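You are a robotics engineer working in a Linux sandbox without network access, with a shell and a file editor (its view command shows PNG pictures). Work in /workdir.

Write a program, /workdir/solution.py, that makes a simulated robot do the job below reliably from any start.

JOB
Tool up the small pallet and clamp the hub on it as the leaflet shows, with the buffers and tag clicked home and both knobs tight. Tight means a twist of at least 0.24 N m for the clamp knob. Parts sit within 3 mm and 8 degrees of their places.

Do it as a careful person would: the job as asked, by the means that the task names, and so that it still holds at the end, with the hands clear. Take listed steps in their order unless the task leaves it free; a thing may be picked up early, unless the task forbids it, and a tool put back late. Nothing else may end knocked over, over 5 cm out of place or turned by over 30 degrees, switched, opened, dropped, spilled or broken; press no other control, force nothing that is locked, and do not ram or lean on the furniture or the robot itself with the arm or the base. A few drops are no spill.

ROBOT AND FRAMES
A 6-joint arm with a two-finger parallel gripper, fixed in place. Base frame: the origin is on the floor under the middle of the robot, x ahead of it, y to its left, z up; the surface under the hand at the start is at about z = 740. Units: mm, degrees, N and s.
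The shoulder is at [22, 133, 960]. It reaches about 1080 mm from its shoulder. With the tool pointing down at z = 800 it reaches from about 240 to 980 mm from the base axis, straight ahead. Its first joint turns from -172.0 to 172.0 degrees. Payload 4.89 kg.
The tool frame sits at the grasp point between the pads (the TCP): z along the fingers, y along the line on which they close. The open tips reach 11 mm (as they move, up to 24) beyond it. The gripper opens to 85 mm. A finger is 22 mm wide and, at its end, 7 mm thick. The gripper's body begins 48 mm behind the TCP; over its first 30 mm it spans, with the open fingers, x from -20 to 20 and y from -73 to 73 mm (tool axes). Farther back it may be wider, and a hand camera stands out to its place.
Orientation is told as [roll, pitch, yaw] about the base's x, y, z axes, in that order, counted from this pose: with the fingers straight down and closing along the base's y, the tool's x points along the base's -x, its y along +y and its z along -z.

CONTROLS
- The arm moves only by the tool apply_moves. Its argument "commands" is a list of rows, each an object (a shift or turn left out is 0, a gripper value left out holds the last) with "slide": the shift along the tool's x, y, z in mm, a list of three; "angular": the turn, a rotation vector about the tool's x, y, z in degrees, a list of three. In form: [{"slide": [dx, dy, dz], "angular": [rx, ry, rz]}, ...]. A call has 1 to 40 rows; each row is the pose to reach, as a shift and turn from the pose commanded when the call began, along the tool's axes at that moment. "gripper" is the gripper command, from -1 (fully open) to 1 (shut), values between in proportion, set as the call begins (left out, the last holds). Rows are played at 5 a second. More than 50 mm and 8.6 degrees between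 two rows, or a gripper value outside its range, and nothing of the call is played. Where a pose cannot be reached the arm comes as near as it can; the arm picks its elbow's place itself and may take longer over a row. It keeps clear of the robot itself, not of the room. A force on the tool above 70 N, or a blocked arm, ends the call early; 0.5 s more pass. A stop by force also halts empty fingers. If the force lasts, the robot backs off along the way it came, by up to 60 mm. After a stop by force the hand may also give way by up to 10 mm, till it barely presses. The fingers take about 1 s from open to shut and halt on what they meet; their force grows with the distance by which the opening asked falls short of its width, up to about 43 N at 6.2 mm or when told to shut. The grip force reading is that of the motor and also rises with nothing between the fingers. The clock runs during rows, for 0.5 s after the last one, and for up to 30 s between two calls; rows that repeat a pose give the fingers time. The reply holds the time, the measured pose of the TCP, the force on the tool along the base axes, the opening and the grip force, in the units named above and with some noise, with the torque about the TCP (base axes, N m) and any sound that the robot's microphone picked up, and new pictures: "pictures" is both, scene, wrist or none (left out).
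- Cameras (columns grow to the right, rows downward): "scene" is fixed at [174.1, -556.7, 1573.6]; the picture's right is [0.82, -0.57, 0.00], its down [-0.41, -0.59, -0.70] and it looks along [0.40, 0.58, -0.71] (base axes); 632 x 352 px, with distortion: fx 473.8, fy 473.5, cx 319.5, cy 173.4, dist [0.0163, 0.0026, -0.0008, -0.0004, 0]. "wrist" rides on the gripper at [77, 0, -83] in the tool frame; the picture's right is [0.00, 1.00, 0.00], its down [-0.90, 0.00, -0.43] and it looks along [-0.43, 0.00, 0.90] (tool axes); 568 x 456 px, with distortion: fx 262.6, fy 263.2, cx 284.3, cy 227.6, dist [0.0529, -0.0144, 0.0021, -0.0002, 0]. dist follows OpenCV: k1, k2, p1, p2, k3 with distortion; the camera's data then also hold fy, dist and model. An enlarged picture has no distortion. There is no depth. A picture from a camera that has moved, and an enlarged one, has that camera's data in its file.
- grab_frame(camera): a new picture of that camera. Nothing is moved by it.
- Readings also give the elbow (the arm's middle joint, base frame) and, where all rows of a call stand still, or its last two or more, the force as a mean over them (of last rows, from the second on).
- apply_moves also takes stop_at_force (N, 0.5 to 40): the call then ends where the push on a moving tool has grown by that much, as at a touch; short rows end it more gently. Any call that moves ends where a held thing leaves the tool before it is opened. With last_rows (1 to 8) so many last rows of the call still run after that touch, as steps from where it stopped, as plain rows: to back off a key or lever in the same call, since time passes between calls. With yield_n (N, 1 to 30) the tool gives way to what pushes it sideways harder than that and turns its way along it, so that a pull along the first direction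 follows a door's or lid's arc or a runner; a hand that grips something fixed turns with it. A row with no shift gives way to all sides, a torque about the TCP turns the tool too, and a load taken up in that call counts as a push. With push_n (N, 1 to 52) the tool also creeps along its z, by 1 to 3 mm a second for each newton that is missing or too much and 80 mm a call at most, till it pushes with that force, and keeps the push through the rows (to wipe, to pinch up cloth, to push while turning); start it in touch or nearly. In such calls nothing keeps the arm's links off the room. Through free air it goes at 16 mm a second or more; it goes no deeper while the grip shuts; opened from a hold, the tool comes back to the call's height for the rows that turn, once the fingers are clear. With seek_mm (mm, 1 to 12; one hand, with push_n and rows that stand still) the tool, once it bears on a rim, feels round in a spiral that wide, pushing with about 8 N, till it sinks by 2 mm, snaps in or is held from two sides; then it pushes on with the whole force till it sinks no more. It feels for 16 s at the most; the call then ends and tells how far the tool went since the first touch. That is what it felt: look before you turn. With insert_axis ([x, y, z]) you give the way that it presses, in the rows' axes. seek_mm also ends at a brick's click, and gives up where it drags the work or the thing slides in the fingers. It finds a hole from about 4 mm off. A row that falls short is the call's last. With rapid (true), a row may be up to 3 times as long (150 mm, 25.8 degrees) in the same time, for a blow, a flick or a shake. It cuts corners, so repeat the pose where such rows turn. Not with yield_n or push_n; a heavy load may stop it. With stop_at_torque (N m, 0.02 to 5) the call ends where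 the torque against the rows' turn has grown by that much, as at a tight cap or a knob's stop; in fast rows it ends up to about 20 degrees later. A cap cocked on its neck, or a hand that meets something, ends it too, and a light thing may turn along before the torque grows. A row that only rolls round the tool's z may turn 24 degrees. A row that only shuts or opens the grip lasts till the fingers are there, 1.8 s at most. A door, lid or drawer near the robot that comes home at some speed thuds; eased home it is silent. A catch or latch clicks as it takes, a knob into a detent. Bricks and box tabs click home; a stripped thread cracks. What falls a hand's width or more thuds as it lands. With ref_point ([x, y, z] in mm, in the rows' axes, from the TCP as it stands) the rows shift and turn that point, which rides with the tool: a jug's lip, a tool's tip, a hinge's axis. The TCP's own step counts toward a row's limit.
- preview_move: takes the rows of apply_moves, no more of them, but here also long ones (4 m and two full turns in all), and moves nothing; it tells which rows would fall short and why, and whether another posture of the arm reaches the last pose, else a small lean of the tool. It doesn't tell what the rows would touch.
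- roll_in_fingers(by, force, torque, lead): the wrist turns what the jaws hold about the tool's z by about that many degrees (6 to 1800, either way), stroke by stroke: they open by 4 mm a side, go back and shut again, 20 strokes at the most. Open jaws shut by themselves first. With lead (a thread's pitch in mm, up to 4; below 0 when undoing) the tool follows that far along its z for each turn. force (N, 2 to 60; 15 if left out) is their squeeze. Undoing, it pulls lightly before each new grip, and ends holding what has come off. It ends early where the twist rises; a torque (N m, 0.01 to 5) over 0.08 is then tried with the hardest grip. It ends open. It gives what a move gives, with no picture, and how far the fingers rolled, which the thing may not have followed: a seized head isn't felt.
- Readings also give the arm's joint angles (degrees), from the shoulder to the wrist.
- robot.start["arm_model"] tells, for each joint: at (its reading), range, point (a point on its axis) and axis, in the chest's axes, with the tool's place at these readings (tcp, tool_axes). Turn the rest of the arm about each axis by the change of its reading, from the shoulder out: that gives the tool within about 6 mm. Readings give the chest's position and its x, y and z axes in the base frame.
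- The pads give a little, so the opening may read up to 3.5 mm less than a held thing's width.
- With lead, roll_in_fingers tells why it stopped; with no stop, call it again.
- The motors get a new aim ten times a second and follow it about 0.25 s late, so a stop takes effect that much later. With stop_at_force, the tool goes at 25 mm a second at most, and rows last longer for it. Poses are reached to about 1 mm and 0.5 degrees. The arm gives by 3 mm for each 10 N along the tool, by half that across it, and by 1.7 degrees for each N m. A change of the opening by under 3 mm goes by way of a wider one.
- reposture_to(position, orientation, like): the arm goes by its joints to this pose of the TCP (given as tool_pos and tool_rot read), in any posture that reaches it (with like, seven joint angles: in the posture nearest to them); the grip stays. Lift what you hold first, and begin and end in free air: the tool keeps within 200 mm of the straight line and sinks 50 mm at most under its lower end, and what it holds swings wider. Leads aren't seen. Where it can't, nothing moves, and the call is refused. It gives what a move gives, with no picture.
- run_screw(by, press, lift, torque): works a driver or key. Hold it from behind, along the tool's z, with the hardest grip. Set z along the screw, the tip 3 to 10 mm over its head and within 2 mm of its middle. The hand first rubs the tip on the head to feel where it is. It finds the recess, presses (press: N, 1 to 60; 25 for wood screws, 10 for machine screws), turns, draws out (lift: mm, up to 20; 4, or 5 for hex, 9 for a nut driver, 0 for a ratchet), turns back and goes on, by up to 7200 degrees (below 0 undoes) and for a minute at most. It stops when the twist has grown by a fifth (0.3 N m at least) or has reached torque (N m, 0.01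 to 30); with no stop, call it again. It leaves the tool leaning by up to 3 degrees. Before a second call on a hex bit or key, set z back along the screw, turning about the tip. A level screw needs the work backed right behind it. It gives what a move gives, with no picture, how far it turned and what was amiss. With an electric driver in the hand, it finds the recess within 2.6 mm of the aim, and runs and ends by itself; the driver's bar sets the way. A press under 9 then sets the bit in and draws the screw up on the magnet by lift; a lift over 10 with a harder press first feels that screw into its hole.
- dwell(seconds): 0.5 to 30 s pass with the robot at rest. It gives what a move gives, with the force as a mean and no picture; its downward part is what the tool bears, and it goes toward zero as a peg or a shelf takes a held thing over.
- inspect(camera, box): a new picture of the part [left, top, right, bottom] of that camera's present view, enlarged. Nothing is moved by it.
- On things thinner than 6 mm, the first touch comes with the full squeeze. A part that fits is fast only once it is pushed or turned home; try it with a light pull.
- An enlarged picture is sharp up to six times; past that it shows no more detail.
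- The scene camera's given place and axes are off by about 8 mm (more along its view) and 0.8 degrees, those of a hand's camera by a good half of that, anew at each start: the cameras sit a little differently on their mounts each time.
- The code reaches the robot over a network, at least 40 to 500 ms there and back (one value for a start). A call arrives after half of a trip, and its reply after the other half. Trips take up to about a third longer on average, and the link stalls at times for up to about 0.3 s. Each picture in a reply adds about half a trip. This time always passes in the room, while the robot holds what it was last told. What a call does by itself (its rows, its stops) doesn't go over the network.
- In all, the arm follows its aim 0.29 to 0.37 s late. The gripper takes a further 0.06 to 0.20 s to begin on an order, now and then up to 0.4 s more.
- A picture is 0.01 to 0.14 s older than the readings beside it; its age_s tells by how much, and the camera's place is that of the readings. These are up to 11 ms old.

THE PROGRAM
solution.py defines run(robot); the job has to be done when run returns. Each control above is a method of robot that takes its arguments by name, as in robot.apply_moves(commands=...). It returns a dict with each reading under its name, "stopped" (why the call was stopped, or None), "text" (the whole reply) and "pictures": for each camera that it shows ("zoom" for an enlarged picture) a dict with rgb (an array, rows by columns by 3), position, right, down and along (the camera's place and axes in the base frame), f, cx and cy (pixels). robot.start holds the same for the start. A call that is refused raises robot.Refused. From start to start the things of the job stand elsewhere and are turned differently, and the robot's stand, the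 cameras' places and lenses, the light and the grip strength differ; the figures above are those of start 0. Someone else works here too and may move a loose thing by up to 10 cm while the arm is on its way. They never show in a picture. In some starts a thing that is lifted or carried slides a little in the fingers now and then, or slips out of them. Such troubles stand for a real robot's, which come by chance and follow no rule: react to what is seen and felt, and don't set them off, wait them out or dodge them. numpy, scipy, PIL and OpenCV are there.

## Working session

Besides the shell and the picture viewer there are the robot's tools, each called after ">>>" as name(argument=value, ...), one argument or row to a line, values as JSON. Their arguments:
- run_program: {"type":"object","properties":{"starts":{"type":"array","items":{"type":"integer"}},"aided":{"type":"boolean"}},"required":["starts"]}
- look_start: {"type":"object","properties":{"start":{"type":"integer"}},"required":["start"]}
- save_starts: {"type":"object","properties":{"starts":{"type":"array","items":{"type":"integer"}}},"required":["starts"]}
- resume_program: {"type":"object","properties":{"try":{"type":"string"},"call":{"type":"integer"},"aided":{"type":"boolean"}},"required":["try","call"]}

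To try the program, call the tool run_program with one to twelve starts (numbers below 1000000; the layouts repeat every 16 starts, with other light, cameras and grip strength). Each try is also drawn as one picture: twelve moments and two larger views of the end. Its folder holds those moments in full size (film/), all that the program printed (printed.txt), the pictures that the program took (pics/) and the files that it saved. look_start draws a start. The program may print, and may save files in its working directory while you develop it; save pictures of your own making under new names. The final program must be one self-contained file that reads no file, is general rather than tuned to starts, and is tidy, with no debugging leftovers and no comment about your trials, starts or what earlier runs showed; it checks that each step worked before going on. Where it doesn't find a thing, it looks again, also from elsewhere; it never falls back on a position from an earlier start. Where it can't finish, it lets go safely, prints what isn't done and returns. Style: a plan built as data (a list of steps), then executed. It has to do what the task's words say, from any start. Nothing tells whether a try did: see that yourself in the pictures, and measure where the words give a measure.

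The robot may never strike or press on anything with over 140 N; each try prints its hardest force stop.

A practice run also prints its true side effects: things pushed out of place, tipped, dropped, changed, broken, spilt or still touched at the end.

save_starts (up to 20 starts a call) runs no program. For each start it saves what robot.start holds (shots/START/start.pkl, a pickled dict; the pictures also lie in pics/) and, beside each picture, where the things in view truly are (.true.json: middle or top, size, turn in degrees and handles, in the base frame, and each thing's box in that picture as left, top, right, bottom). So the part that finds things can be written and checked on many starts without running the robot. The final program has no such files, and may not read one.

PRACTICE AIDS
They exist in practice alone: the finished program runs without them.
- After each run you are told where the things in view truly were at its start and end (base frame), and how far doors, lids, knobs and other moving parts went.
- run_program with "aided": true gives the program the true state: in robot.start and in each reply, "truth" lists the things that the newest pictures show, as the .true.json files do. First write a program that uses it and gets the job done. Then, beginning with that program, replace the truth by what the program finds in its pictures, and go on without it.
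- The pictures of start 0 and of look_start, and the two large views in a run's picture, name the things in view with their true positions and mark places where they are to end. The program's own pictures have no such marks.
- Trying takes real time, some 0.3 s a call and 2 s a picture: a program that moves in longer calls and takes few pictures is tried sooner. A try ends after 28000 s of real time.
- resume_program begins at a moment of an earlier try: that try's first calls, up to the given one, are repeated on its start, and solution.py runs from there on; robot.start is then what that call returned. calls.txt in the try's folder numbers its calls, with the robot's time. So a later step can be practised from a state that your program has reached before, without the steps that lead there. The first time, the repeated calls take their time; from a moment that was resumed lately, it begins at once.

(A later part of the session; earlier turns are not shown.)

View /workdir/pics/m.png

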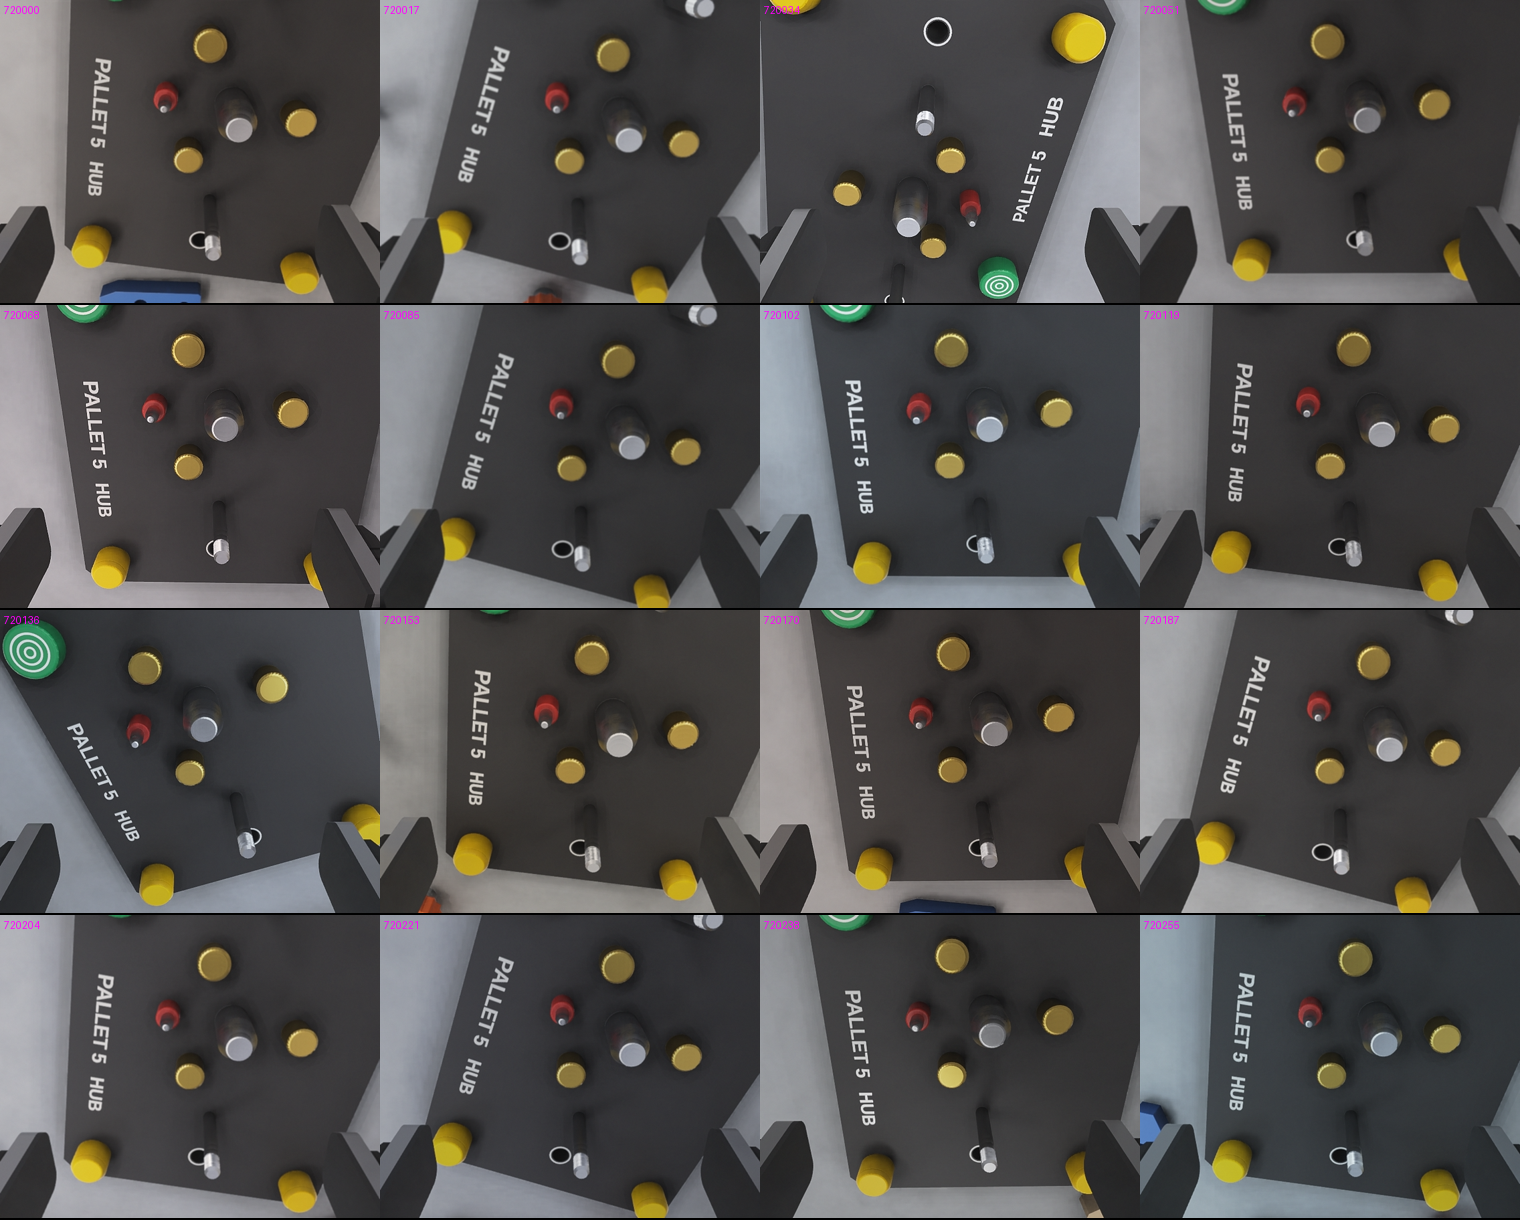

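View /workdir/pics/m3.png

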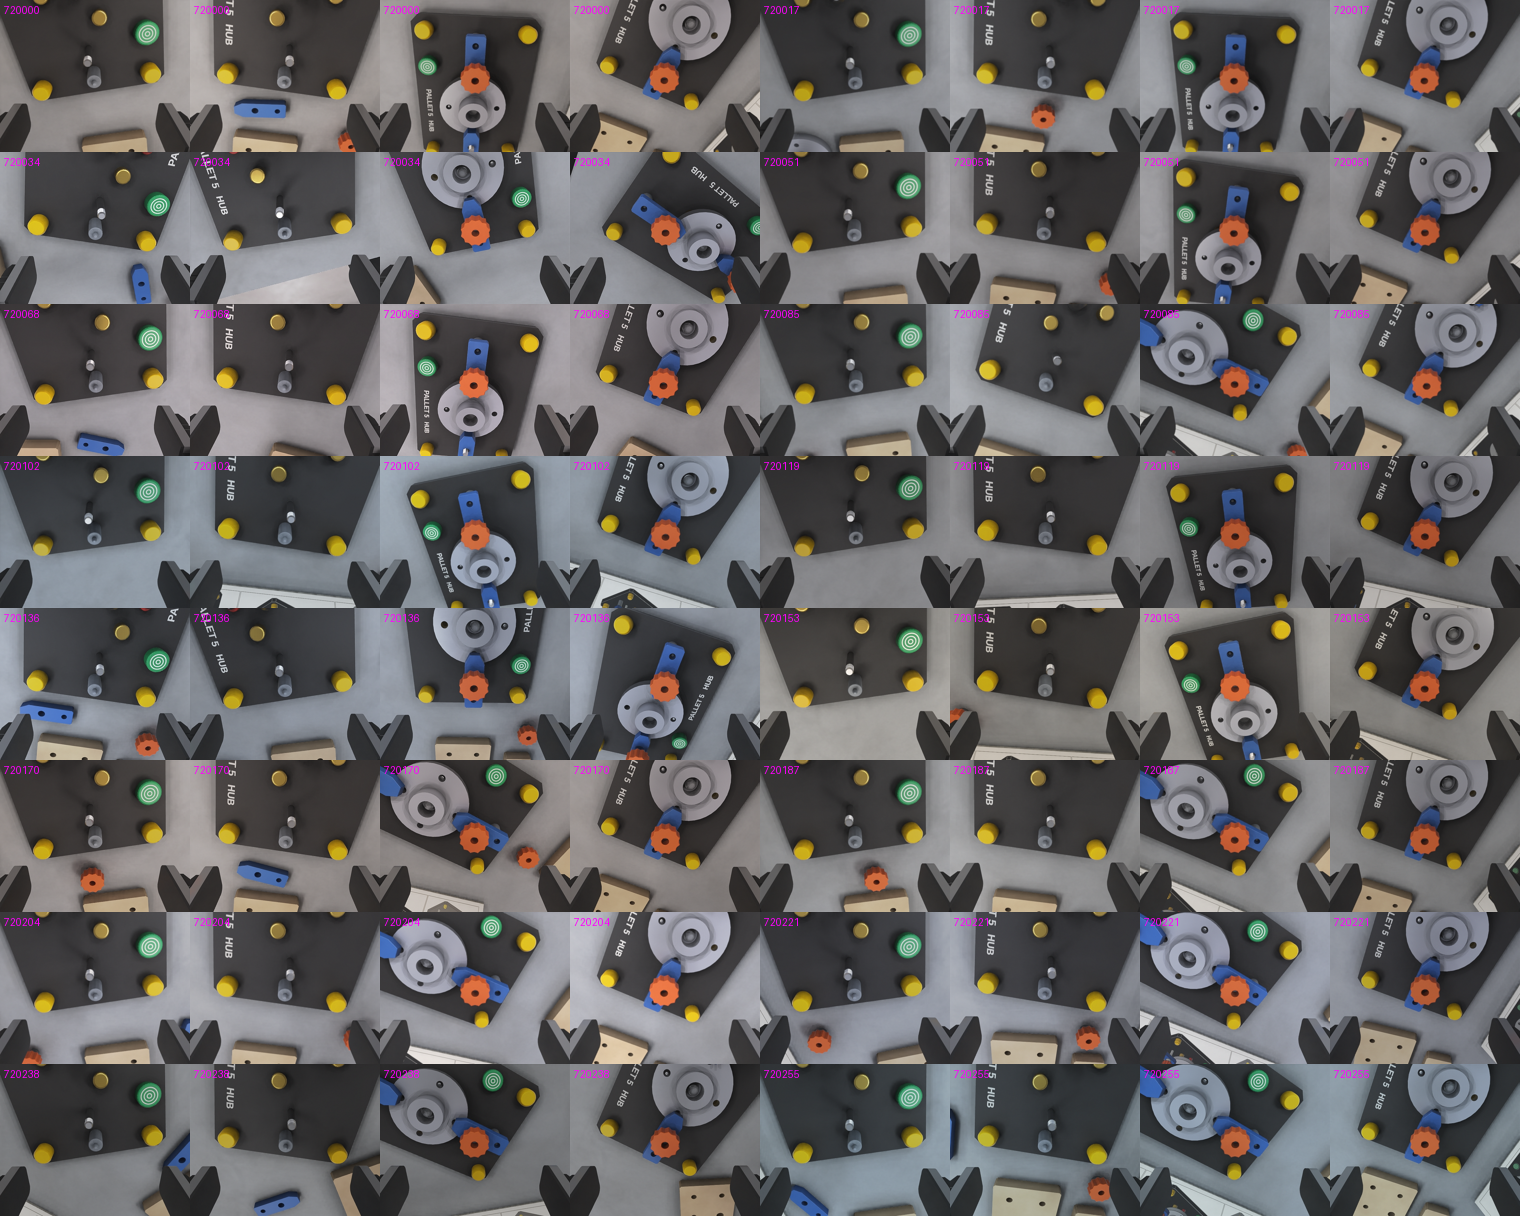

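```bash
cd /workdir; grep -n "def " src/50_fitter.py; sed -n '/def snap/,/^    def [a-z_]*(self.*$/p' src/50_fitter.py | head -5
```

```text
26:    def place(self):
29:    def askew(self, seen):
33:    def is_home(self, seen):
45:    def opening(self):
49:    def tips(self):
53:    def way_in(self):
58:    def repeats(self, other):
63:def grip_width(part, in_tool):
72:    def __init__(self, bench):
82:    def waist_grip(self, sighting, yaw, tilt):
95:    def makeshift_grips(self, sighting, tilt, roll):
115:    def placings(self, step, in_tool):
120:    def merit(self, tool, balls, obstacles):
127:    def next_rest(self, part, in_tool):
138:    def rate_grip(self, step, sighting, grip, obstacles):
156:    def choose_grip(self, step, sighting):
170:    def choose_makeshift(self, sighting, obstacles):
182:    def locate(self, step):
207:    def dismiss(self, sighting):
214:    def confirm(self, sighting, above):
229:    def pick(self, step):
249:    def hover(self, grip):
257:    def close_on(self, sighting, grip):
279:    def look_in_hand(self, slide):
292:    def check_hold(self):
304:    def still_holding(self):
307:    def let_go(self, width):
315:    def set_down(self):
327:        def standing(spot, spin):
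344:    def touch_down(self, depth, pace):
353:    def fit_to_insert(self, step):
365:    def bring_over(self, step):
385:    def lower(self, home, force, pace=1.2):
390:    def insert(self, step):
403:    def seat(self, step, seated):
427:    def rub(self, radius):
436:    def has_clicked(self):
439:    def resists_pull(self):
451:    def finish(self, step):
459:    def roll(self, angle, **limits):
465:    def grip_in_place(self, step, seen, rolls=(0,)):
476:    def reseat(self, step, seen):
486:    def tighten(self, step, seen):
500:    def examine(self, step):
524:    def search_for_dropped(self, part):
533:    def begin(self, step):
541:    def attempt(self, step):
572:    def withdraw(self):
```

```bash
cd /workdir; sed -n 175,600p src/50_fitter.py; cat src/90_plan.py
```

```text
                       for grip in self.makeshift_grips(sighting, tilt, roll)
                       if not any(map(grip.repeats, self.failed))]
            if choices and best(choices)[0] > -2:
                return best(choices)[1]
        self.failed.clear()
        raise Setback(f"the {sighting.part.name} cannot be reached")

    def locate(self, step):
        """Looks at a loose part from above; searches ever wider if it is not there."""
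        bench, part = self.bench, step.part
        sighting = max((seen for seen in bench.loose if seen.part is part), default=None,
                       key=lambda seen: seen.score + 0.3 * (bench.off_pallet(seen.middle) < 20))
        if sighting is None:
            bench.survey(fallen=part)
            if bench.lacks(part):
                self.placed, bench.dismissed = True, []
            raise Setback(f"no {part.name} was in sight")
        try:
            other_side = turn(z=70 * bench.doubts(sighting))
            rotations = [other_side @ self.choose_grip(step, sighting).tool[:3, :3]]
        except Setback:
            rotations = []
        offsets = [(60, 0, 110), (35, 0, 130), (0, 0, 140), (0, 0, 200)]
        self.arm.grip(85)
        if bench.visit(bench.viewpoints(sighting.middle, offsets, rotations)):
            above = bench.look_at(sighting, 35)
            frame = match_turned([above], part, sighting.frame, (-8, -4, 0, 4, 8), 9, 0.75)[1]
            if likeness([above], part, frame)[0] > LIKELY:
                sighting.frame = frame
                return sighting, above
        self.dismiss(sighting)

    def dismiss(self, sighting):
        """Gives up a sighting that a close look does not bear out, and looks round for the part."""
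        self.bench.loose.remove(sighting)
        self.bench.dismissed.append(sighting)
        self.bench.search_round(sighting.middle, sighting.part)
        raise Setback(f"the {sighting.part.name} was not where it had been seen")

    def confirm(self, sighting, above):
        """Takes the part's exact pose with one more picture; tells whether it is still there."""
        bench, part, former = self.bench, sighting.part, sighting.frame
        close = bench.look_at(sighting, 8)
        score, sighting.frame = recognise([above, close], part, sighting.middle, part.rests,
                                          bench.floors(sighting.middle))
        if score < SURE and not is_upright(former):
            score, sighting.frame = free_likeness([above, close], part, former)
        scores = [score]
        if close.shows(sighting.middle[None]):
            scores.append(edge_likeness([close], part, sighting.frame)[0])
        plain = is_upright(sighting.frame) and part.colour != "grey"
        return (min(scores) > LIKELY and max(scores) > SURE + 0.06 * plain
                and not bench.is_fitted(sighting))

    def pick(self, step):
        """Takes a loose part in the hand, and lifts it a little."""
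        bench, arm, part = self.bench, self.arm, step.part
        sighting, above = self.locate(step)
        grip = self.choose_grip(step, sighting)
        self.hover(grip)
        if not self.confirm(sighting, above):
            self.failed.append(grip)
            self.dismiss(sighting)
        grip = self.choose_grip(step, sighting)
        self.close_on(sighting, grip)
        if is_upright(sighting.frame) and not grip.makeshift:
            bench.centre_camera()
        bench.loose.remove(sighting)
        stopped = arm.follow([shifted(arm.aim, 15 * UP)], pace=5, stop_at_force=15)
        if stopped and self.still_holding():
            self.let_go(arm.opening + SPARE)
            self.placed = True
            raise Setback(f"the {part.name} does not come off")

    def hover(self, grip):
        """Opens the fingers for the grip and stands off from it, unless that is so already."""
        off = inverse(self.arm.aim) @ grip.tool @ pose((0, 0, -50))
        if abs(self.arm.opening - grip.opening) > 1.5:
            self.arm.grip(grip.opening)
        if length(off[:3, 3]) > 5 or length(rotvec(off)) > 6:
            self.bench.travel(self.arm.aim @ off)

    def close_on(self, sighting, grip):
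        """Goes in along the fingers, shuts them on the part, and notes how it lies in them."""
        arm, part, frame = self.arm, sighting.part, sighting.frame
        self.hover(grip)
        self.failed.append(grip)
        if arm.follow([grip.tool @ pose((0, 0, -40)), grip.tool], pace=5, stop_at_force=8):
            self.let_go(grip.opening)
            raise Setback(f"the fingers met something on the way to the {part.name}")
        arm.grip(0)
        if arm.opening < 4 or abs(arm.opening - grip.width) > 3.5 and not grip.makeshift:
            self.let_go(grip.opening)
            raise Setback(f"the fingers did not close on the {part.name}")
        self.failed.pop()
        self.last_held_at, self.misses = arm.tool[:3, 3], 2 * grip.makeshift
        held = self.bench.held = Sighting(part, inverse(arm.tool) @ frame, sighting.score)
        if not grip.makeshift:
            flats = part.flats if is_level(frame) else 180
            askew = wrap(facing(frame) - heading(arm.tool[:3, 1]) + 90, flats) if flats else 0
            held.frame[:3, :3] = arm.tool[:3, :3].T @ turn(z=-askew) @ frame[:3, :3]
            held.frame[1, 3] -= carry(held.frame, part.waist * UP)[1]
            held.frame = self.look_in_hand(0)

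    def look_in_hand(self, slide):
        """The held part's pose in the tool frame, if it has slid down by that much at the most."""
        held, model = self.bench.held, alone(self.bench.held.part)
        view = self.bench.look(carry(self.arm.tool, held.middle), held.part.shape.size + 6)
        frame = view.tool @ held.frame
        drop = max(np.arange(-slide / 4, slide + 0.1, 0.5), key=lambda drop: match(
            [view], model, shifted(frame, -drop * UP), 0, 0.5, 200)[0] - 0.012 * abs(drop))
        yaws = range(-15, 16) if slide and held.part is HUB else [0]
        frame = match_turned([view], held.part, shifted(frame, -drop * UP), yaws, 1.5, 0.5)[1]
        axes = pose(carry(frame, held.part.waist * UP), view.tool[:3, :3])
        slack = (1.5, 0.3, 0.8, 0.2, 3, 0.5) if slide else (1.5, 0.3, 0.3, 0.2, 0.7, 0.5)
        return inverse(view.tool) @ fit([view], model, frame, slack, axes=axes)[1]

    def check_hold(self):
        """Makes sure that the part is still in the hand, and follows it if it has slid."""
        held = self.bench.held
        if not self.still_holding():
            raise Setback(f"the {held.part.name} slipped out of the fingers")
        self.last_held_at = self.arm.tool[:3, 3]
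        seen = self.look_in_hand(12)
        view_line = unit(held.middle - self.bench.camera_in_tool[:3, 3])
        slide = carry(seen, held.part.shape.hull) - carry(held.frame, held.part.shape.hull)
        if length(np.cross(slide, view_line)).mean() > 0.4:
            held.frame = seen

    def still_holding(self):
        return self.arm.opening > 3

    def let_go(self, width):
        """Opens the fingers and draws them back along themselves."""
        self.arm.grip(width)
        self.bench.held = None
        self.arm.follow([self.arm.aim @ pose((0, 0, -45))], pace=8)

    # -- setting down

    def set_down(self):
        """Puts the held part on a free spot of the table, as upright as the hold allows."""
        bench, arm, held = self.bench, self.arm, self.bench.held
        obstacles = bench.obstacles()
        spots = grid(bench.on_table(bench.centre), 500, 20.0).reshape(-1, 3)
        spots = spots[bench.is_bare(spots) & (np.abs(arm.radius(spots) - 620) < 190)]
        room = np.minimum(obstacles.query(spots + 10 * UP, distance_upper_bound=90)[0], 90)
        spots = spots[np.argsort(0.03 * length(spots - arm.tool[:3, 3]) - room)[:60:2]]
        balls = hand_balls(min(arm.opening + SPARE, 85))
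        rest, tilt = self.next_rest(held.part, held.frame)
        spins = (-140, -110, -70, -40, 40, 70, 110, 140) if rest else range(0, 360, 20)

        def standing(spot, spin):
            rotation = tool_rotation(arm.bearing(spot) + spin, tilt)
            hull = carry(held.frame, held.part.shape.hull) @ rotation.T
            return pose(spot - [*(rotation @ held.middle)[:2], hull[:, 2].min()], rotation)

        merit, spot, spin = best(
            (min(self.merit(shifted(standing(spot, spin), rise * UP), balls, obstacles)
                 for rise in (0, 40)) - 0.1 * rank, spot, spin)
            for rank, spot in enumerate(spots) for spin in spins)
        if np.isinf(merit):
            raise Setback(f"there is no room to set the {held.part.name} down")
        bench.travel(shifted(standing(spot, spin), 25 * UP))
        self.check_hold()
        tool = standing(spot, spin)
        arm.follow([shifted(tool, 20 * UP), shifted(tool, 4 * UP)], pace=5, stop_at_force=4)
        self.touch_down(12, pace=0.5)

    def touch_down(self, depth, pace):
        """Lowers the held part until it bears, and lets it go."""
        arm, held = self.arm, self.bench.held
        arm.follow([shifted(arm.aim, -depth * UP)], pace=pace, stop_at_force=2.5)
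        self.bench.loose.append(Sighting(held.part, arm.tool @ held.frame, 3.0))
        self.let_go(arm.opening + SPARE)

    # -- fitting

    def fit_to_insert(self, step):
        """Whether the part is so held that it can go into its place without a new grip."""
        bench, held = self.bench, self.bench.held
        balls, obstacles = hand_balls(self.arm.opening + 8), bench.obstacles()
        corners = [(x, 0, finger_reach(self.arm.opening)) for x in (-11, 11)]
        tips_over_pallet = carry(inverse(held.frame), corners)[:, 2].min() + step.level
        return (self.misses < 2 and tips_over_pallet > 1
                and 180 - lean(held.frame) < (3 if step.action == "screw" else SLIGHT)
                and abs(self.arm.opening - held.part.width) < 3.5
                and any(np.isfinite(self.merit(bench.pallet @ placing, balls, obstacles))
                        for placing in self.placings(step, held.frame)))

    def bring_over(self, step):
        """Holds the part over its place; gives the part's pose for when it is home."""
        bench, arm = self.bench, self.arm
        balls, obstacles = hand_balls(arm.opening + 8), bench.obstacles()
        placing = max(self.placings(step, bench.held.frame),
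                      key=lambda tool: self.merit(bench.pallet @ tool, balls, obstacles)
                      - 0.01 * length((tool @ bench.camera_in_tool)[:2, 3]))
        seated = placing @ bench.held.frame
        target = (bench.pallet @ seated)[:3, 3] + step.travel * UP
        rotation = (bench.pallet @ placing)[:3, :3]
        if not bench.visit(bench.viewpoints(target, [(70, 0, 125), (60, 0, 160)], [rotation])):
            raise Setback("the pallet cannot be reached")
        above = bench.look(target, 110)
        bench.track_pallet([above])
        bench.travel(shifted(bench.pallet @ placing, (step.travel + 30) * UP))
        close = bench.look(target, 60 + step.part.shape.size)
        bench.track_pallet([above, close])
        self.check_hold()
        return bench.pallet @ seated

    def lower(self, home, force, pace=1.2):
        """Goes down toward home until it bears with this force; gives the height that is left."""
        self.arm.follow([shifted(home, -(2 + 0.3 * force) * UP)], pace=pace, stop_at_force=force)
        return self.arm.tool[2, 3] - home[2, 3]

    def insert(self, step):
        """Brings the held part down to just over its place, and seats it."""
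        arm = self.arm
        seated = self.bring_over(step)
        home = seated @ inverse(self.bench.held.frame)
        self.placed = True
        self.misses += 1
        if arm.follow([shifted(home, (step.travel + rise) * UP) for rise in (23, 5)],
                      pace=5, stop_at_force=6):
            arm.follow([shifted(arm.aim, 25 * UP)], pace=5)
            raise Setback(f"the {step.part.name} did not get down to its place")
        self.seat(step, seated)

    def seat(self, step, seated):
        """Lowers the held part home, feeling its way past any rim that it meets."""
        arm, held = self.arm, self.bench.held
        home = pose(seated[:3, 3] - arm.tool[:3, :3] @ held.frame[:3, 3], arm.aim[:3, :3])
        arm.sounds.clear()
        lowest, failures = np.inf, 0
        while True:
            left = self.lower(home, 5)
            if step.action == "click" and not self.has_clicked() and left < step.travel - 3:
                left = self.lower(home, 18)
            if not self.still_holding() or left > step.travel + 5:
                break
            if left < (step.travel - 1.2 if step.action == "screw" else 2.5):
                self.fast = step.action == "click" and (self.has_clicked() or self.resists_pull())
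                if self.fast or step.action != "click":
                    return self.finish(step)
            lowest, failures = (left, 0) if left < lowest - 2 else (lowest, failures + 1)
            if failures > 4:
                break
            self.rub(1.2 + 0.4 * failures)
            home[:2, 3] = arm.tool[:2, 3]
        arm.follow([shifted(arm.aim, (step.travel + 25) * UP)], pace=5, stop_at_force=15)
        raise Setback(f"the {step.part.name} did not go into its place")

    def rub(self, radius):
        """Sinks by 2 mm in a spiral that widens to this radius, rocking a little as it goes."""
        aim, path = self.arm.aim, []
        for share in np.linspace(0, 1, 40):
            aside = radius * (0.25 + 0.75 * share) * compass(1, 1200 * share)[0]
            rock = pose(rot=turn(z=0.7 * radius * np.sin(4 * np.pi * share)))
            path.append(shifted(aim @ rock, aside - 2 * share * UP))
        self.arm.follow(path + [shifted(aim, -2 * UP)], pace=0.6 * radius, stop_at_force=12)

    def has_clicked(self):
        return self.arm.sounds[-1:] == ["snap"]

    def resists_pull(self):
        """Draws the hand up little by little; tells if the part stays down under a steady pull."""
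        arm, pull = self.arm, 0.0
        start, row = arm.tool[2, 3], {"slide": (0.4 * arm.tool[2, :3]).tolist()}
        for _ in range(25):
            arm.call("apply_moves", commands=[row] * 6)
            pull = -arm.reply.get("mean force", np.zeros(3))[2]
            if pull > 3.5 or arm.tool[2, 3] > start + 1:
                break
        arm.forget_aim()
        return pull > 3.5 and arm.tool[2, 3] < start + 1

    def finish(self, step):
        """Runs a knob down until it is snug; lets go."""
        self.bench.held = None
        for _ in range(5 if step.action == "screw" else 0):
            if self.roll(1800, torque=TIGHT):
                break
        self.let_go(step.part.width + 8)

    def roll(self, angle, **limits):
        stopped = self.arm.call("roll_in_fingers", by=angle, force=25,
                                lead=float(np.copysign(PITCH, angle)), **limits)
        self.arm.forget_aim()
        return stopped

    def grip_in_place(self, step, seen, rolls=(0,)):
        """Takes hold of the part where it is seen on the pallet, with room for these rolls."""
        part, bench = step.part, self.bench
        sighting = Sighting(part, bench.pallet @ seen, 1.0)
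        balls, obstacles = hand_balls(part.width + SPARE), bench.obstacles()
        self.close_on(sighting, max(
            (self.waist_grip(sighting, facing(sighting.frame) + yaw, 0)
             for yaw in range(0, 360, 180 if part is STRAP else 30)),
            key=lambda grip: min(self.merit(grip.tool @ pose(rot=turn(z=roll)), balls, obstacles)
                                 for roll in rolls)))

    def reseat(self, step, seen):
        """Takes a part that is in its place, but not home, the rest of the way."""
        self.grip_in_place(step, seen)
        if step.part is KNOB:
            self.roll(-360)
            self.arm.grip(0)
        if step.askew(seen):
            self.arm.follow([self.arm.aim @ pose(rot=turn(z=step.askew(seen)))], stop_at_force=12)
        self.seat(step, self.bench.pallet @ step.place)

    def tighten(self, step, seen):
        """Turns a seated knob until it is well tight or the fingers slip; tells if it is tight."""
        arm = self.arm
        self.grip_in_place(step, seen, range(0, 91, 15))
        twists, taken, shut = [0.0] * 3, 0.0, arm.opening
        while len(twists) < 60 and taken < (TIGHT if arm.opening > shut + 0.9 else 1.4 * TIGHT):
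            arm.call("apply_moves", commands=[{"angular": [0, 0, 1.5]}])
            twists.append(arm.reply["moment"][2])
            taken = max(taken, np.mean(twists[-3:]), twists[-1] - 0.08)
        arm.forget_aim()
        self.let_go(KNOB.width + SPARE)
        print(f"The {KNOB.name} at {step.at} took a twist of {taken:.2f} N m.")
        return taken >= TIGHT

    def examine(self, step):
        """The pose on the pallet in which the part is seen at or over its place, or None."""
        bench, part = self.bench, step.part
        middle = carry(bench.pallet @ step.place, part.shape.middle)
        if not bench.visit(bench.viewpoints(middle, [(-20, 0, 105), (-30, 0, 150)],
                                            [self.arm.aim[:3, :3]])):
            raise Setback("the pallet cannot be reached")
        self.arm.grip(85)
        view = bench.look(middle, 80 + part.shape.size / 2)
        bench.track_pallet([view.behind([(part.shape, bench.pallet @ step.place)])])
        view = view.behind(bench.fixtures())
        yaws = {KNOB: range(0, 30, 3), HUB: np.arange(-9, 10, 1.5)}.get(part, [0])
        heights = []
        for rise in range(int(step.travel) + 2):
            raised = shifted(step.place, rise * UP)
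            score, frame = match_turned([view], part, bench.pallet @ raised, yaws, 0.5, 0.5)
            heights.append((score - 0.015 * rise, raised, frame))
        _, raised, frame = best(heights)
        if likeness([view], part, frame, (0.7, 0.7, 0.5, 0, 0, 1))[0] < SURE:
            return None
        return pose(raised[:3, 3], bench.pallet[:3, :3].T @ frame[:3, :3])

    # -- the steps

    def search_for_dropped(self, part):
        """Looks for a part along the way since it was last known to be in the hand."""
        start, end = self.last_held_at, self.arm.tool[:3, 3]
        count = 1 + int(length(end - start) / 200)
        for point in np.linspace(start, end, 2 * count + 1)[-2::-2]:
            self.bench.search_round(point, part)
            if not self.bench.lacks(part, SURE):
                break

    def begin(self, step):
        """Sets out on a step; one that tightens finds its part in place already."""
        bench = self.bench
        self.placed, self.fast, self.failed = step.action == "tighten", False, []
        if self.placed:
            bench.assembly = [(shape, place) for shape, place in bench.assembly
                              if length((place - step.place)[:3, 3]) > 1]

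    def attempt(self, step):
        """Takes the step on from wherever it stands; tells whether it is done."""
        bench = self.bench
        if bench.held and not self.still_holding():
            bench.held = None
            if not self.placed:
                self.search_for_dropped(step.part)
        if bench.held or not self.placed:
            self.placed = False
            if not bench.held:
                self.pick(step)
            if not self.fit_to_insert(step):
                self.set_down()
                return False
            self.insert(step)
        seen = self.examine(step)
        if seen is None:
            self.placed = step.action == "tighten"
            self.search_for_dropped(step.part)
            raise Setback(f"the {step.part.name} does not sit in its place")
        if not step.is_home(seen) or step.action == "click" and not self.fast:
            self.reseat(step, seen)
            return False
        if step.action == "tighten" and not self.fast:
            self.fast = self.tighten(step, seen)
            return False
        bench.assembly.append((step.part.shape, pose(step.place[:3, 3], seen[:3, :3])))
        if step.part in bench.wanted:
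            bench.wanted.remove(step.part)
        return True

    def withdraw(self):
        """Puts down what is still in the hand, and lifts the hand clear of everything."""
        bench, arm = self.bench, self.arm
        if bench.held and self.still_holding():
            try:
                self.set_down()
            except Setback:
                self.touch_down(arm.tool[2, 3] - bench.table, pace=3)
        bench.held = None
        bench.travel(bench.waypoint(arm.aim, bench.table + 260, 560))
        return True


# ---------------------------------------------------------------- the plan

PLAN = (
    [Step("click", BUFFER, hole, -9, 9) for hole in CORNER_HOLES]
    + [Step("click", TAG, TAG_HOLE, -8, 8),
       Step("set", INDEX_PIN, INDEX_HOLE, -9, 9),
       Step("set", CENTRE_PIN, CENTRE_HOLE, -9, 9)]
    + [Step("set", REST_PAD, hole, -9, 9) for hole in PAD_HOLES]
    + [Step("set", HEEL_POST, hole, -9, 9) for hole in POST_HOLES]
    + [Step("set", HUB, CENTRE_HOLE, 16, 21)]
    + [Step("set", STRAP, (71 * side, 0), 28, 21, yaw=90 - 90 * side) for side in (-1, 1)]
    + [Step("screw", KNOB, stud, 40, 9) for stud in STUDS]
    + [Step("tighten", KNOB, stud, 40, 9) for stud in STUDS])


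def persist(action, tries):
    """Repeats the action until it tells of success; tells whether it did."""
    for _ in range(tries):
        try:
            if action():
                return True
        except Setback as setback:
            print(f"Setback: {setback}.")
    return False


def run(robot):
    bench = Bench(robot, [step.part for step in PLAN if step.action != "tighten"])
    fitter = Fitter(bench)
    to_do = list(PLAN)
    if persist(lambda: bench.survey() or bench.loose, 3):
        for step in PLAN:
            fitter.begin(step)
            if not persist(lambda: fitter.attempt(step), 24):
                break
            to_do.remove(step)
    persist(fitter.withdraw, 3)
    for step in to_do:
        print(f"Not done: {step.action} the {step.part.name} at {step.at} on the pallet.")
    if not to_do:
        print("The pallet is tooled up, and the hub is clamped.")
```

```bash
cd /workdir; cat /tmp/sheet.py; cat /tmp/list.py; python3 /tmp/list.py 070_start720000 236 292; python3 /tmp/list.py 072_start720238 360 410
```

```text
import sys
from PIL import Image, ImageDraw
r=sys.argv[1]; cols=int(sys.argv[2]); W=int(sys.argv[3]); H=W*4//5; ns=list(map(int,sys.argv[4:]))
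m=Image.new('RGB',(W*cols,H*((len(ns)+cols-1)//cols)))
for i,n in enumerate(ns):
    im=Image.open(f'runs/{r}/pics/{n:03d}_zoom.png'); im.thumbnail((W,H)); ImageDraw.Draw(im).text((4,4),f'#{n}',fill=(255,0,255)); m.paste(im,(i%cols*W,i//cols*H))
m.save('pics/m.png')
import glob, json, numpy as np, sys, os
from PIL import Image, ImageDraw
sys.path.insert(0,'.')
from solution import *
cam=pose((77,0,-83),Rotation.from_matrix(np.c_[[0,1,0],[-0.903,0,-0.429],[-0.429,0,0.903]]).as_matrix())
r=sys.argv[1]; a,b=map(int,sys.argv[2:4]); last=None; out=[]
for f in sorted(glob.glob(f'runs/{r}/pics/*zoom.png')):
    n=int(os.path.basename(f)[:3])
    if not a<=n<=b: continue
    j=json.load(open(f[:-4]+'.json')); j['rgb']=np.zeros((456,568,3),np.uint8)
    t=View(j,np.zeros(7),np.ones(3)).given@inverse(cam)
    if last is not None and length((t-last)[:3,3])<1: out[-1]+='+'; continue
    last=t
    out.append(f"{n}:{t[0,3]:.0f},{t[1,3]:.0f},{t[2,3]:.0f}/t{180-lean(t):.0f}")
print('  '.join(out))
240:637,52,876/t1  243:710,221,865/t0  246:650,212,830/t0  254:707,192,862/t0  257:559,261,1032/t0+  260:613,114,1032/t0+  263:699,230,1033/t0+  268:595,358,864/t0  271:541,337,829/t0  274:543,338,777/t0  277:764,36,881/t0  279:696,49,825/t0+  290:674,52,866/t0
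364:563,77,874/t0  367:767,554,895/t0  370:766,554,829/t0  374:766,553,779/t0  377:678,135,918/t0  379:608,139,860/t0+  396:679,135,918/t0  398:609,140,861/t0+  407:587,143,893/t1  410:552,-49,858/t0
```

```bash
cd /workdir; python3 /tmp/sheet.py 070_start720000 4 380 243 246 254 257 260 263 268 271; cp pics/m.png pics/a.png; python3 /tmp/sheet.py 072_start720238 4 380 370 374 377 379 380 398 399 407; cp pics/m.png pics/b.png; ls runs/070_start720000/pics | head -40; sed -n 205,250p runs/070_start720000/calls.txt
```

```text
000_scene.json
000_scene.png
000_wrist.json
000_wrist.png
003_zoom.json
003_zoom.png
004_zoom.json
004_zoom.png
007_zoom.json
007_zoom.png
008_zoom.json
008_zoom.png
010_zoom.json
010_zoom.png
011_zoom.json
011_zoom.png
014_zoom.json
014_zoom.png
015_zoom.json
015_zoom.png
017_zoom.json
017_zoom.png
018_zoom.json
018_zoom.png
021_zoom.json
021_zoom.png
022_zoom.json
022_zoom.png
024_zoom.json
024_zoom.png
025_zoom.json
025_zoom.png
028_zoom.json
028_zoom.png
029_zoom.json
029_zoom.png
031_zoom.json
031_zoom.png
032_zoom.json
032_zoom.png
205 372.7 s apply_moves
206 374.1 s apply_moves
207 376.4 s apply_moves
208 378.2 s apply_moves
209 379.9 s apply_moves
210 380.0 s inspect
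211 381.2 s apply_moves
212 384.0 s apply_moves
213 384.1 s inspect
214 386.0 s apply_moves
215 388.1 s apply_moves
216 388.2 s inspect
217 391.9 s apply_moves
218 393.3 s apply_moves
219 394.8 s apply_moves
220 397.1 s apply_moves
221 398.9 s apply_moves
222 401.4 s apply_moves
223 401.5 s inspect
224 402.6 s apply_moves
225 405.8 s apply_moves
226 405.9 s inspect
227 406.0 s inspect
228 408.6 s apply_moves
229 408.8 s inspect
230 408.9 s inspect
231 411.5 s apply_moves
232 411.6 s inspect
233 411.8 s inspect
234 442.8 s apply_moves
235 445.7 s apply_moves
236 445.8 s inspect
237 447.7 s apply_moves
238 449.9 s apply_moves
239 450.0 s inspect
240 453.7 s apply_moves
241 455.2 s apply_moves
242 455.3 s inspect
243 457.1 s apply_moves
244 461.4 s apply_moves
245 461.5 s inspect
246 463.8 s apply_moves
247 463.9 s inspect
248 464.2 s inspect
249 466.4 s apply_moves
250 468.8 s apply_moves
```

View /workdir/pics/a.png

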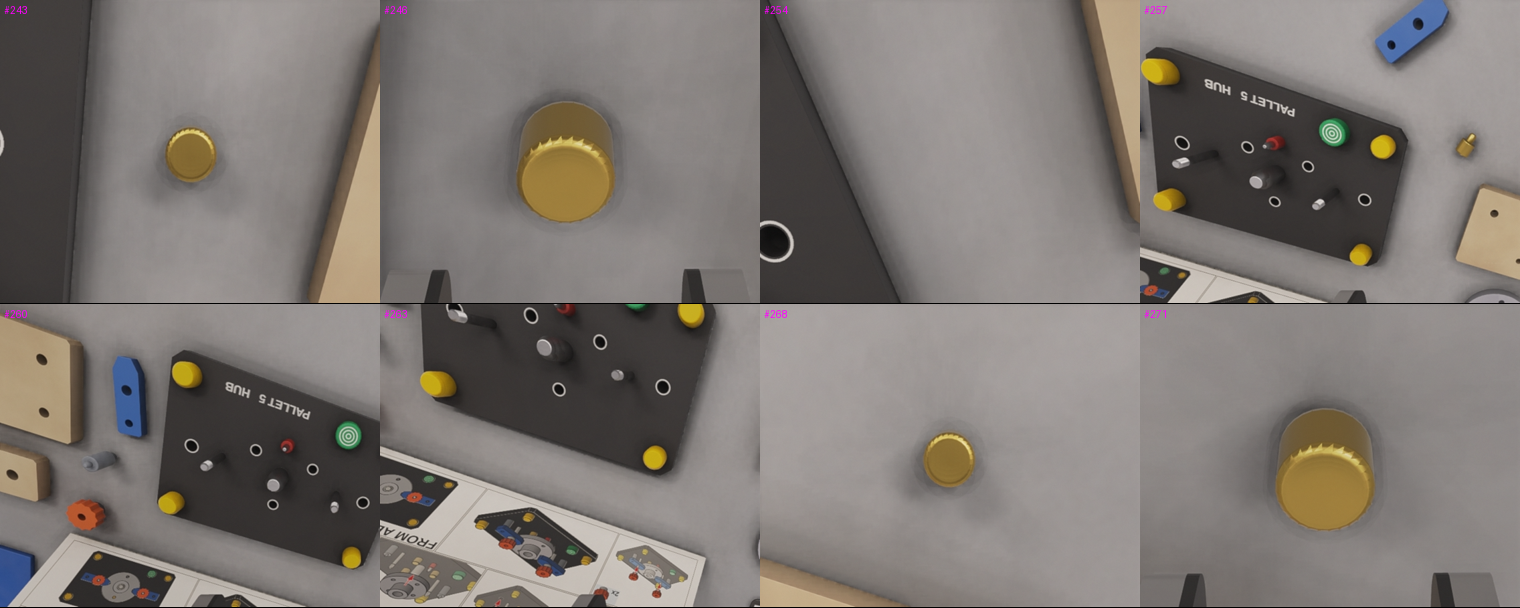

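View /workdir/pics/b.png

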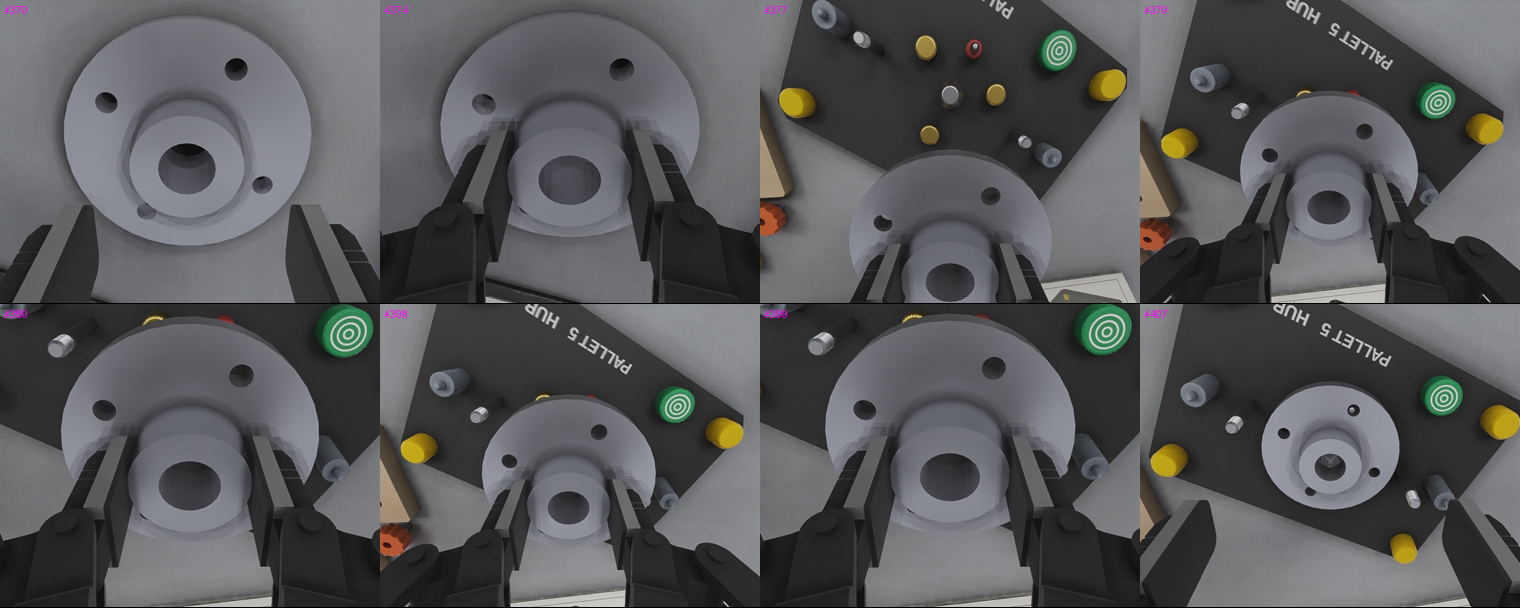

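```bash
cd /workdir; grep -nE "open\(|pickle|import |print\(|truth|start [0-9]|trial|debug|TODO|sleep" solution.py; python3 -m pyflakes solution.py 2>&1 | head; awk 'length>100' solution.py | wc -l; sed -n 1,140p solution.py
```

```text
6:import copy
7:from dataclasses import dataclass
8:from functools import cached_property
9:from itertools import islice, product
11:import cv2
12:import numpy as np
13:from scipy.optimize import least_squares
14:from scipy.spatial import ConvexHull, cKDTree
15:from scipy.spatial.transform import Rotation
1768:        print(f"The {KNOB.name} at {step.at} took a twist of {taken:.2f} N m.")
1878:            print(f"Setback: {setback}.")
1894:        print(f"Not done: {step.action} the {step.part.name} at {step.at} on the pallet.")
1896:        print("The pallet is tooled up, and the hub is clamped.")
python3.13: No module named pyflakes
0
"""Tools up the small pallet and clamps the hub on it, in the order of the leaflet.

Things are found by fitting their edges to pictures of the wrist camera, which is first
calibrated on the pallet. Lengths are in mm, angles in degrees, poses are 4 x 4 matrices.
"""
import copy
from dataclasses import dataclass
from functools import cached_property
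from itertools import islice, product

import cv2
import numpy as np
from scipy.optimize import least_squares
from scipy.spatial import ConvexHull, cKDTree
from scipy.spatial.transform import Rotation

UP = np.array([0.0, 0.0, 1.0])
TABLE_Z = 740.0


class Setback(Exception):
    """A step did not work this time, and may be tried again."""


# ---------------------------------------------------------------- poses

def pose(at=(0, 0, 0), rot=None):
    result = np.eye(4)
    result[:3, 3] = at
    if rot is not None:
        result[:3, :3] = rot
    return result


def turn(x=0.0, y=0.0, z=0.0):
    return Rotation.from_rotvec([x, y, z], degrees=True).as_matrix()


def rotvec(rot):
    return Rotation.from_matrix(rot[:3, :3]).as_rotvec(degrees=True)


def inverse(frame):
    return pose(-frame[:3, :3].T @ frame[:3, 3], frame[:3, :3].T)


def carry(frame, points):
    return np.asarray(points, float) @ frame[:3, :3].T + frame[:3, 3]


def shifted(frame, by):
    return pose(frame[:3, 3] + by, frame[:3, :3])


def heading(vector):
    return np.degrees(np.arctan2(vector[1], vector[0]))


def lean(frame):
    """The angle between a frame's z and the vertical."""
    return np.degrees(np.arccos(np.clip(frame[2, 2], -1, 1)))


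def is_upright(frame):
    return lean(frame) < 5


def is_level(frame):
    """Whether a frame is upright or upside down."""
    return abs(frame[2, 2]) > 0.99


def facing(frame):
    """The heading of a level frame's x, or else of its z."""
    return heading(frame[:3, 0 if is_level(frame) else 2])


def best(entries):
    """The entry that begins with the highest score."""
    return max(entries, key=lambda entry: entry[0])


def wrap(angle, period=360.0):
    return (angle + period / 2) % period - period / 2


def length(vectors):
    return np.linalg.norm(vectors, axis=-1)


def unit(vectors):
    return vectors / np.maximum(length(vectors), 1e-9)[..., None]


def compass(count, start=0.0):
    """Level unit vectors, evenly spread."""
    angles = np.radians(start + np.arange(count) * 360 / count)
    return np.c_[np.cos(angles), np.sin(angles), np.zeros(count)]


def grid(centre, reach, step):
    """A level square of points, as rows (y) by columns (x) by 3."""
    ticks = np.arange(-round(reach / step), round(reach / step) + 1) * step
    x, y = np.meshgrid(ticks, ticks)
    return np.stack([x, y, 0 * x], -1) + np.asarray(centre, float)


# ---------------------------------------------------------------- shapes

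def circle_edge(radius, z, at=(0, 0), bright=0):
    """Edge rows: point, tangent, and the way to the brighter side where that is known."""
    spokes = compass(int(np.clip(4 * radius, 8, 60)))
    return np.c_[radius * spokes + [*at, z], np.cross(UP, spokes), bright * spokes]


def line_edge(start, end, spacing, bright=0):
    count = max(2, int(length(end - start) / spacing))
    points = np.linspace(start, end, 2 * count + 1)[1::2]
    tangent = np.tile(unit(end - start), (count, 1))
    return np.c_[points, tangent, bright * np.cross(tangent, UP)]


class Shape:
    """A turned profile [(radius, z)] and/or a prism (corners, low, high), with its edges."""

    def __init__(self, profile=(), prism=None, circles=(), bright=0):
        self.profile = np.array(profile, float).reshape(-1, 2)
        self.prism = prism
        edges = [circle_edge(*circle) for circle in circles]
        hull = [radius * compass(24) + z * UP for radius, z in self.profile]
        if prism:
            corners, low, high = prism
            corners = np.c_[corners, np.zeros(len(corners))]
            corners = corners[np.argsort(heading(corners.T))]
            following = np.roll(corners, -1, 0)
            self.sectors = heading(corners.T)
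            self.walls = unit(np.cross(following - corners, UP))
            self.wall_gaps = (self.walls * corners).sum(1)
            for z in (low, high):
                hull.append(corners + z * UP)
```

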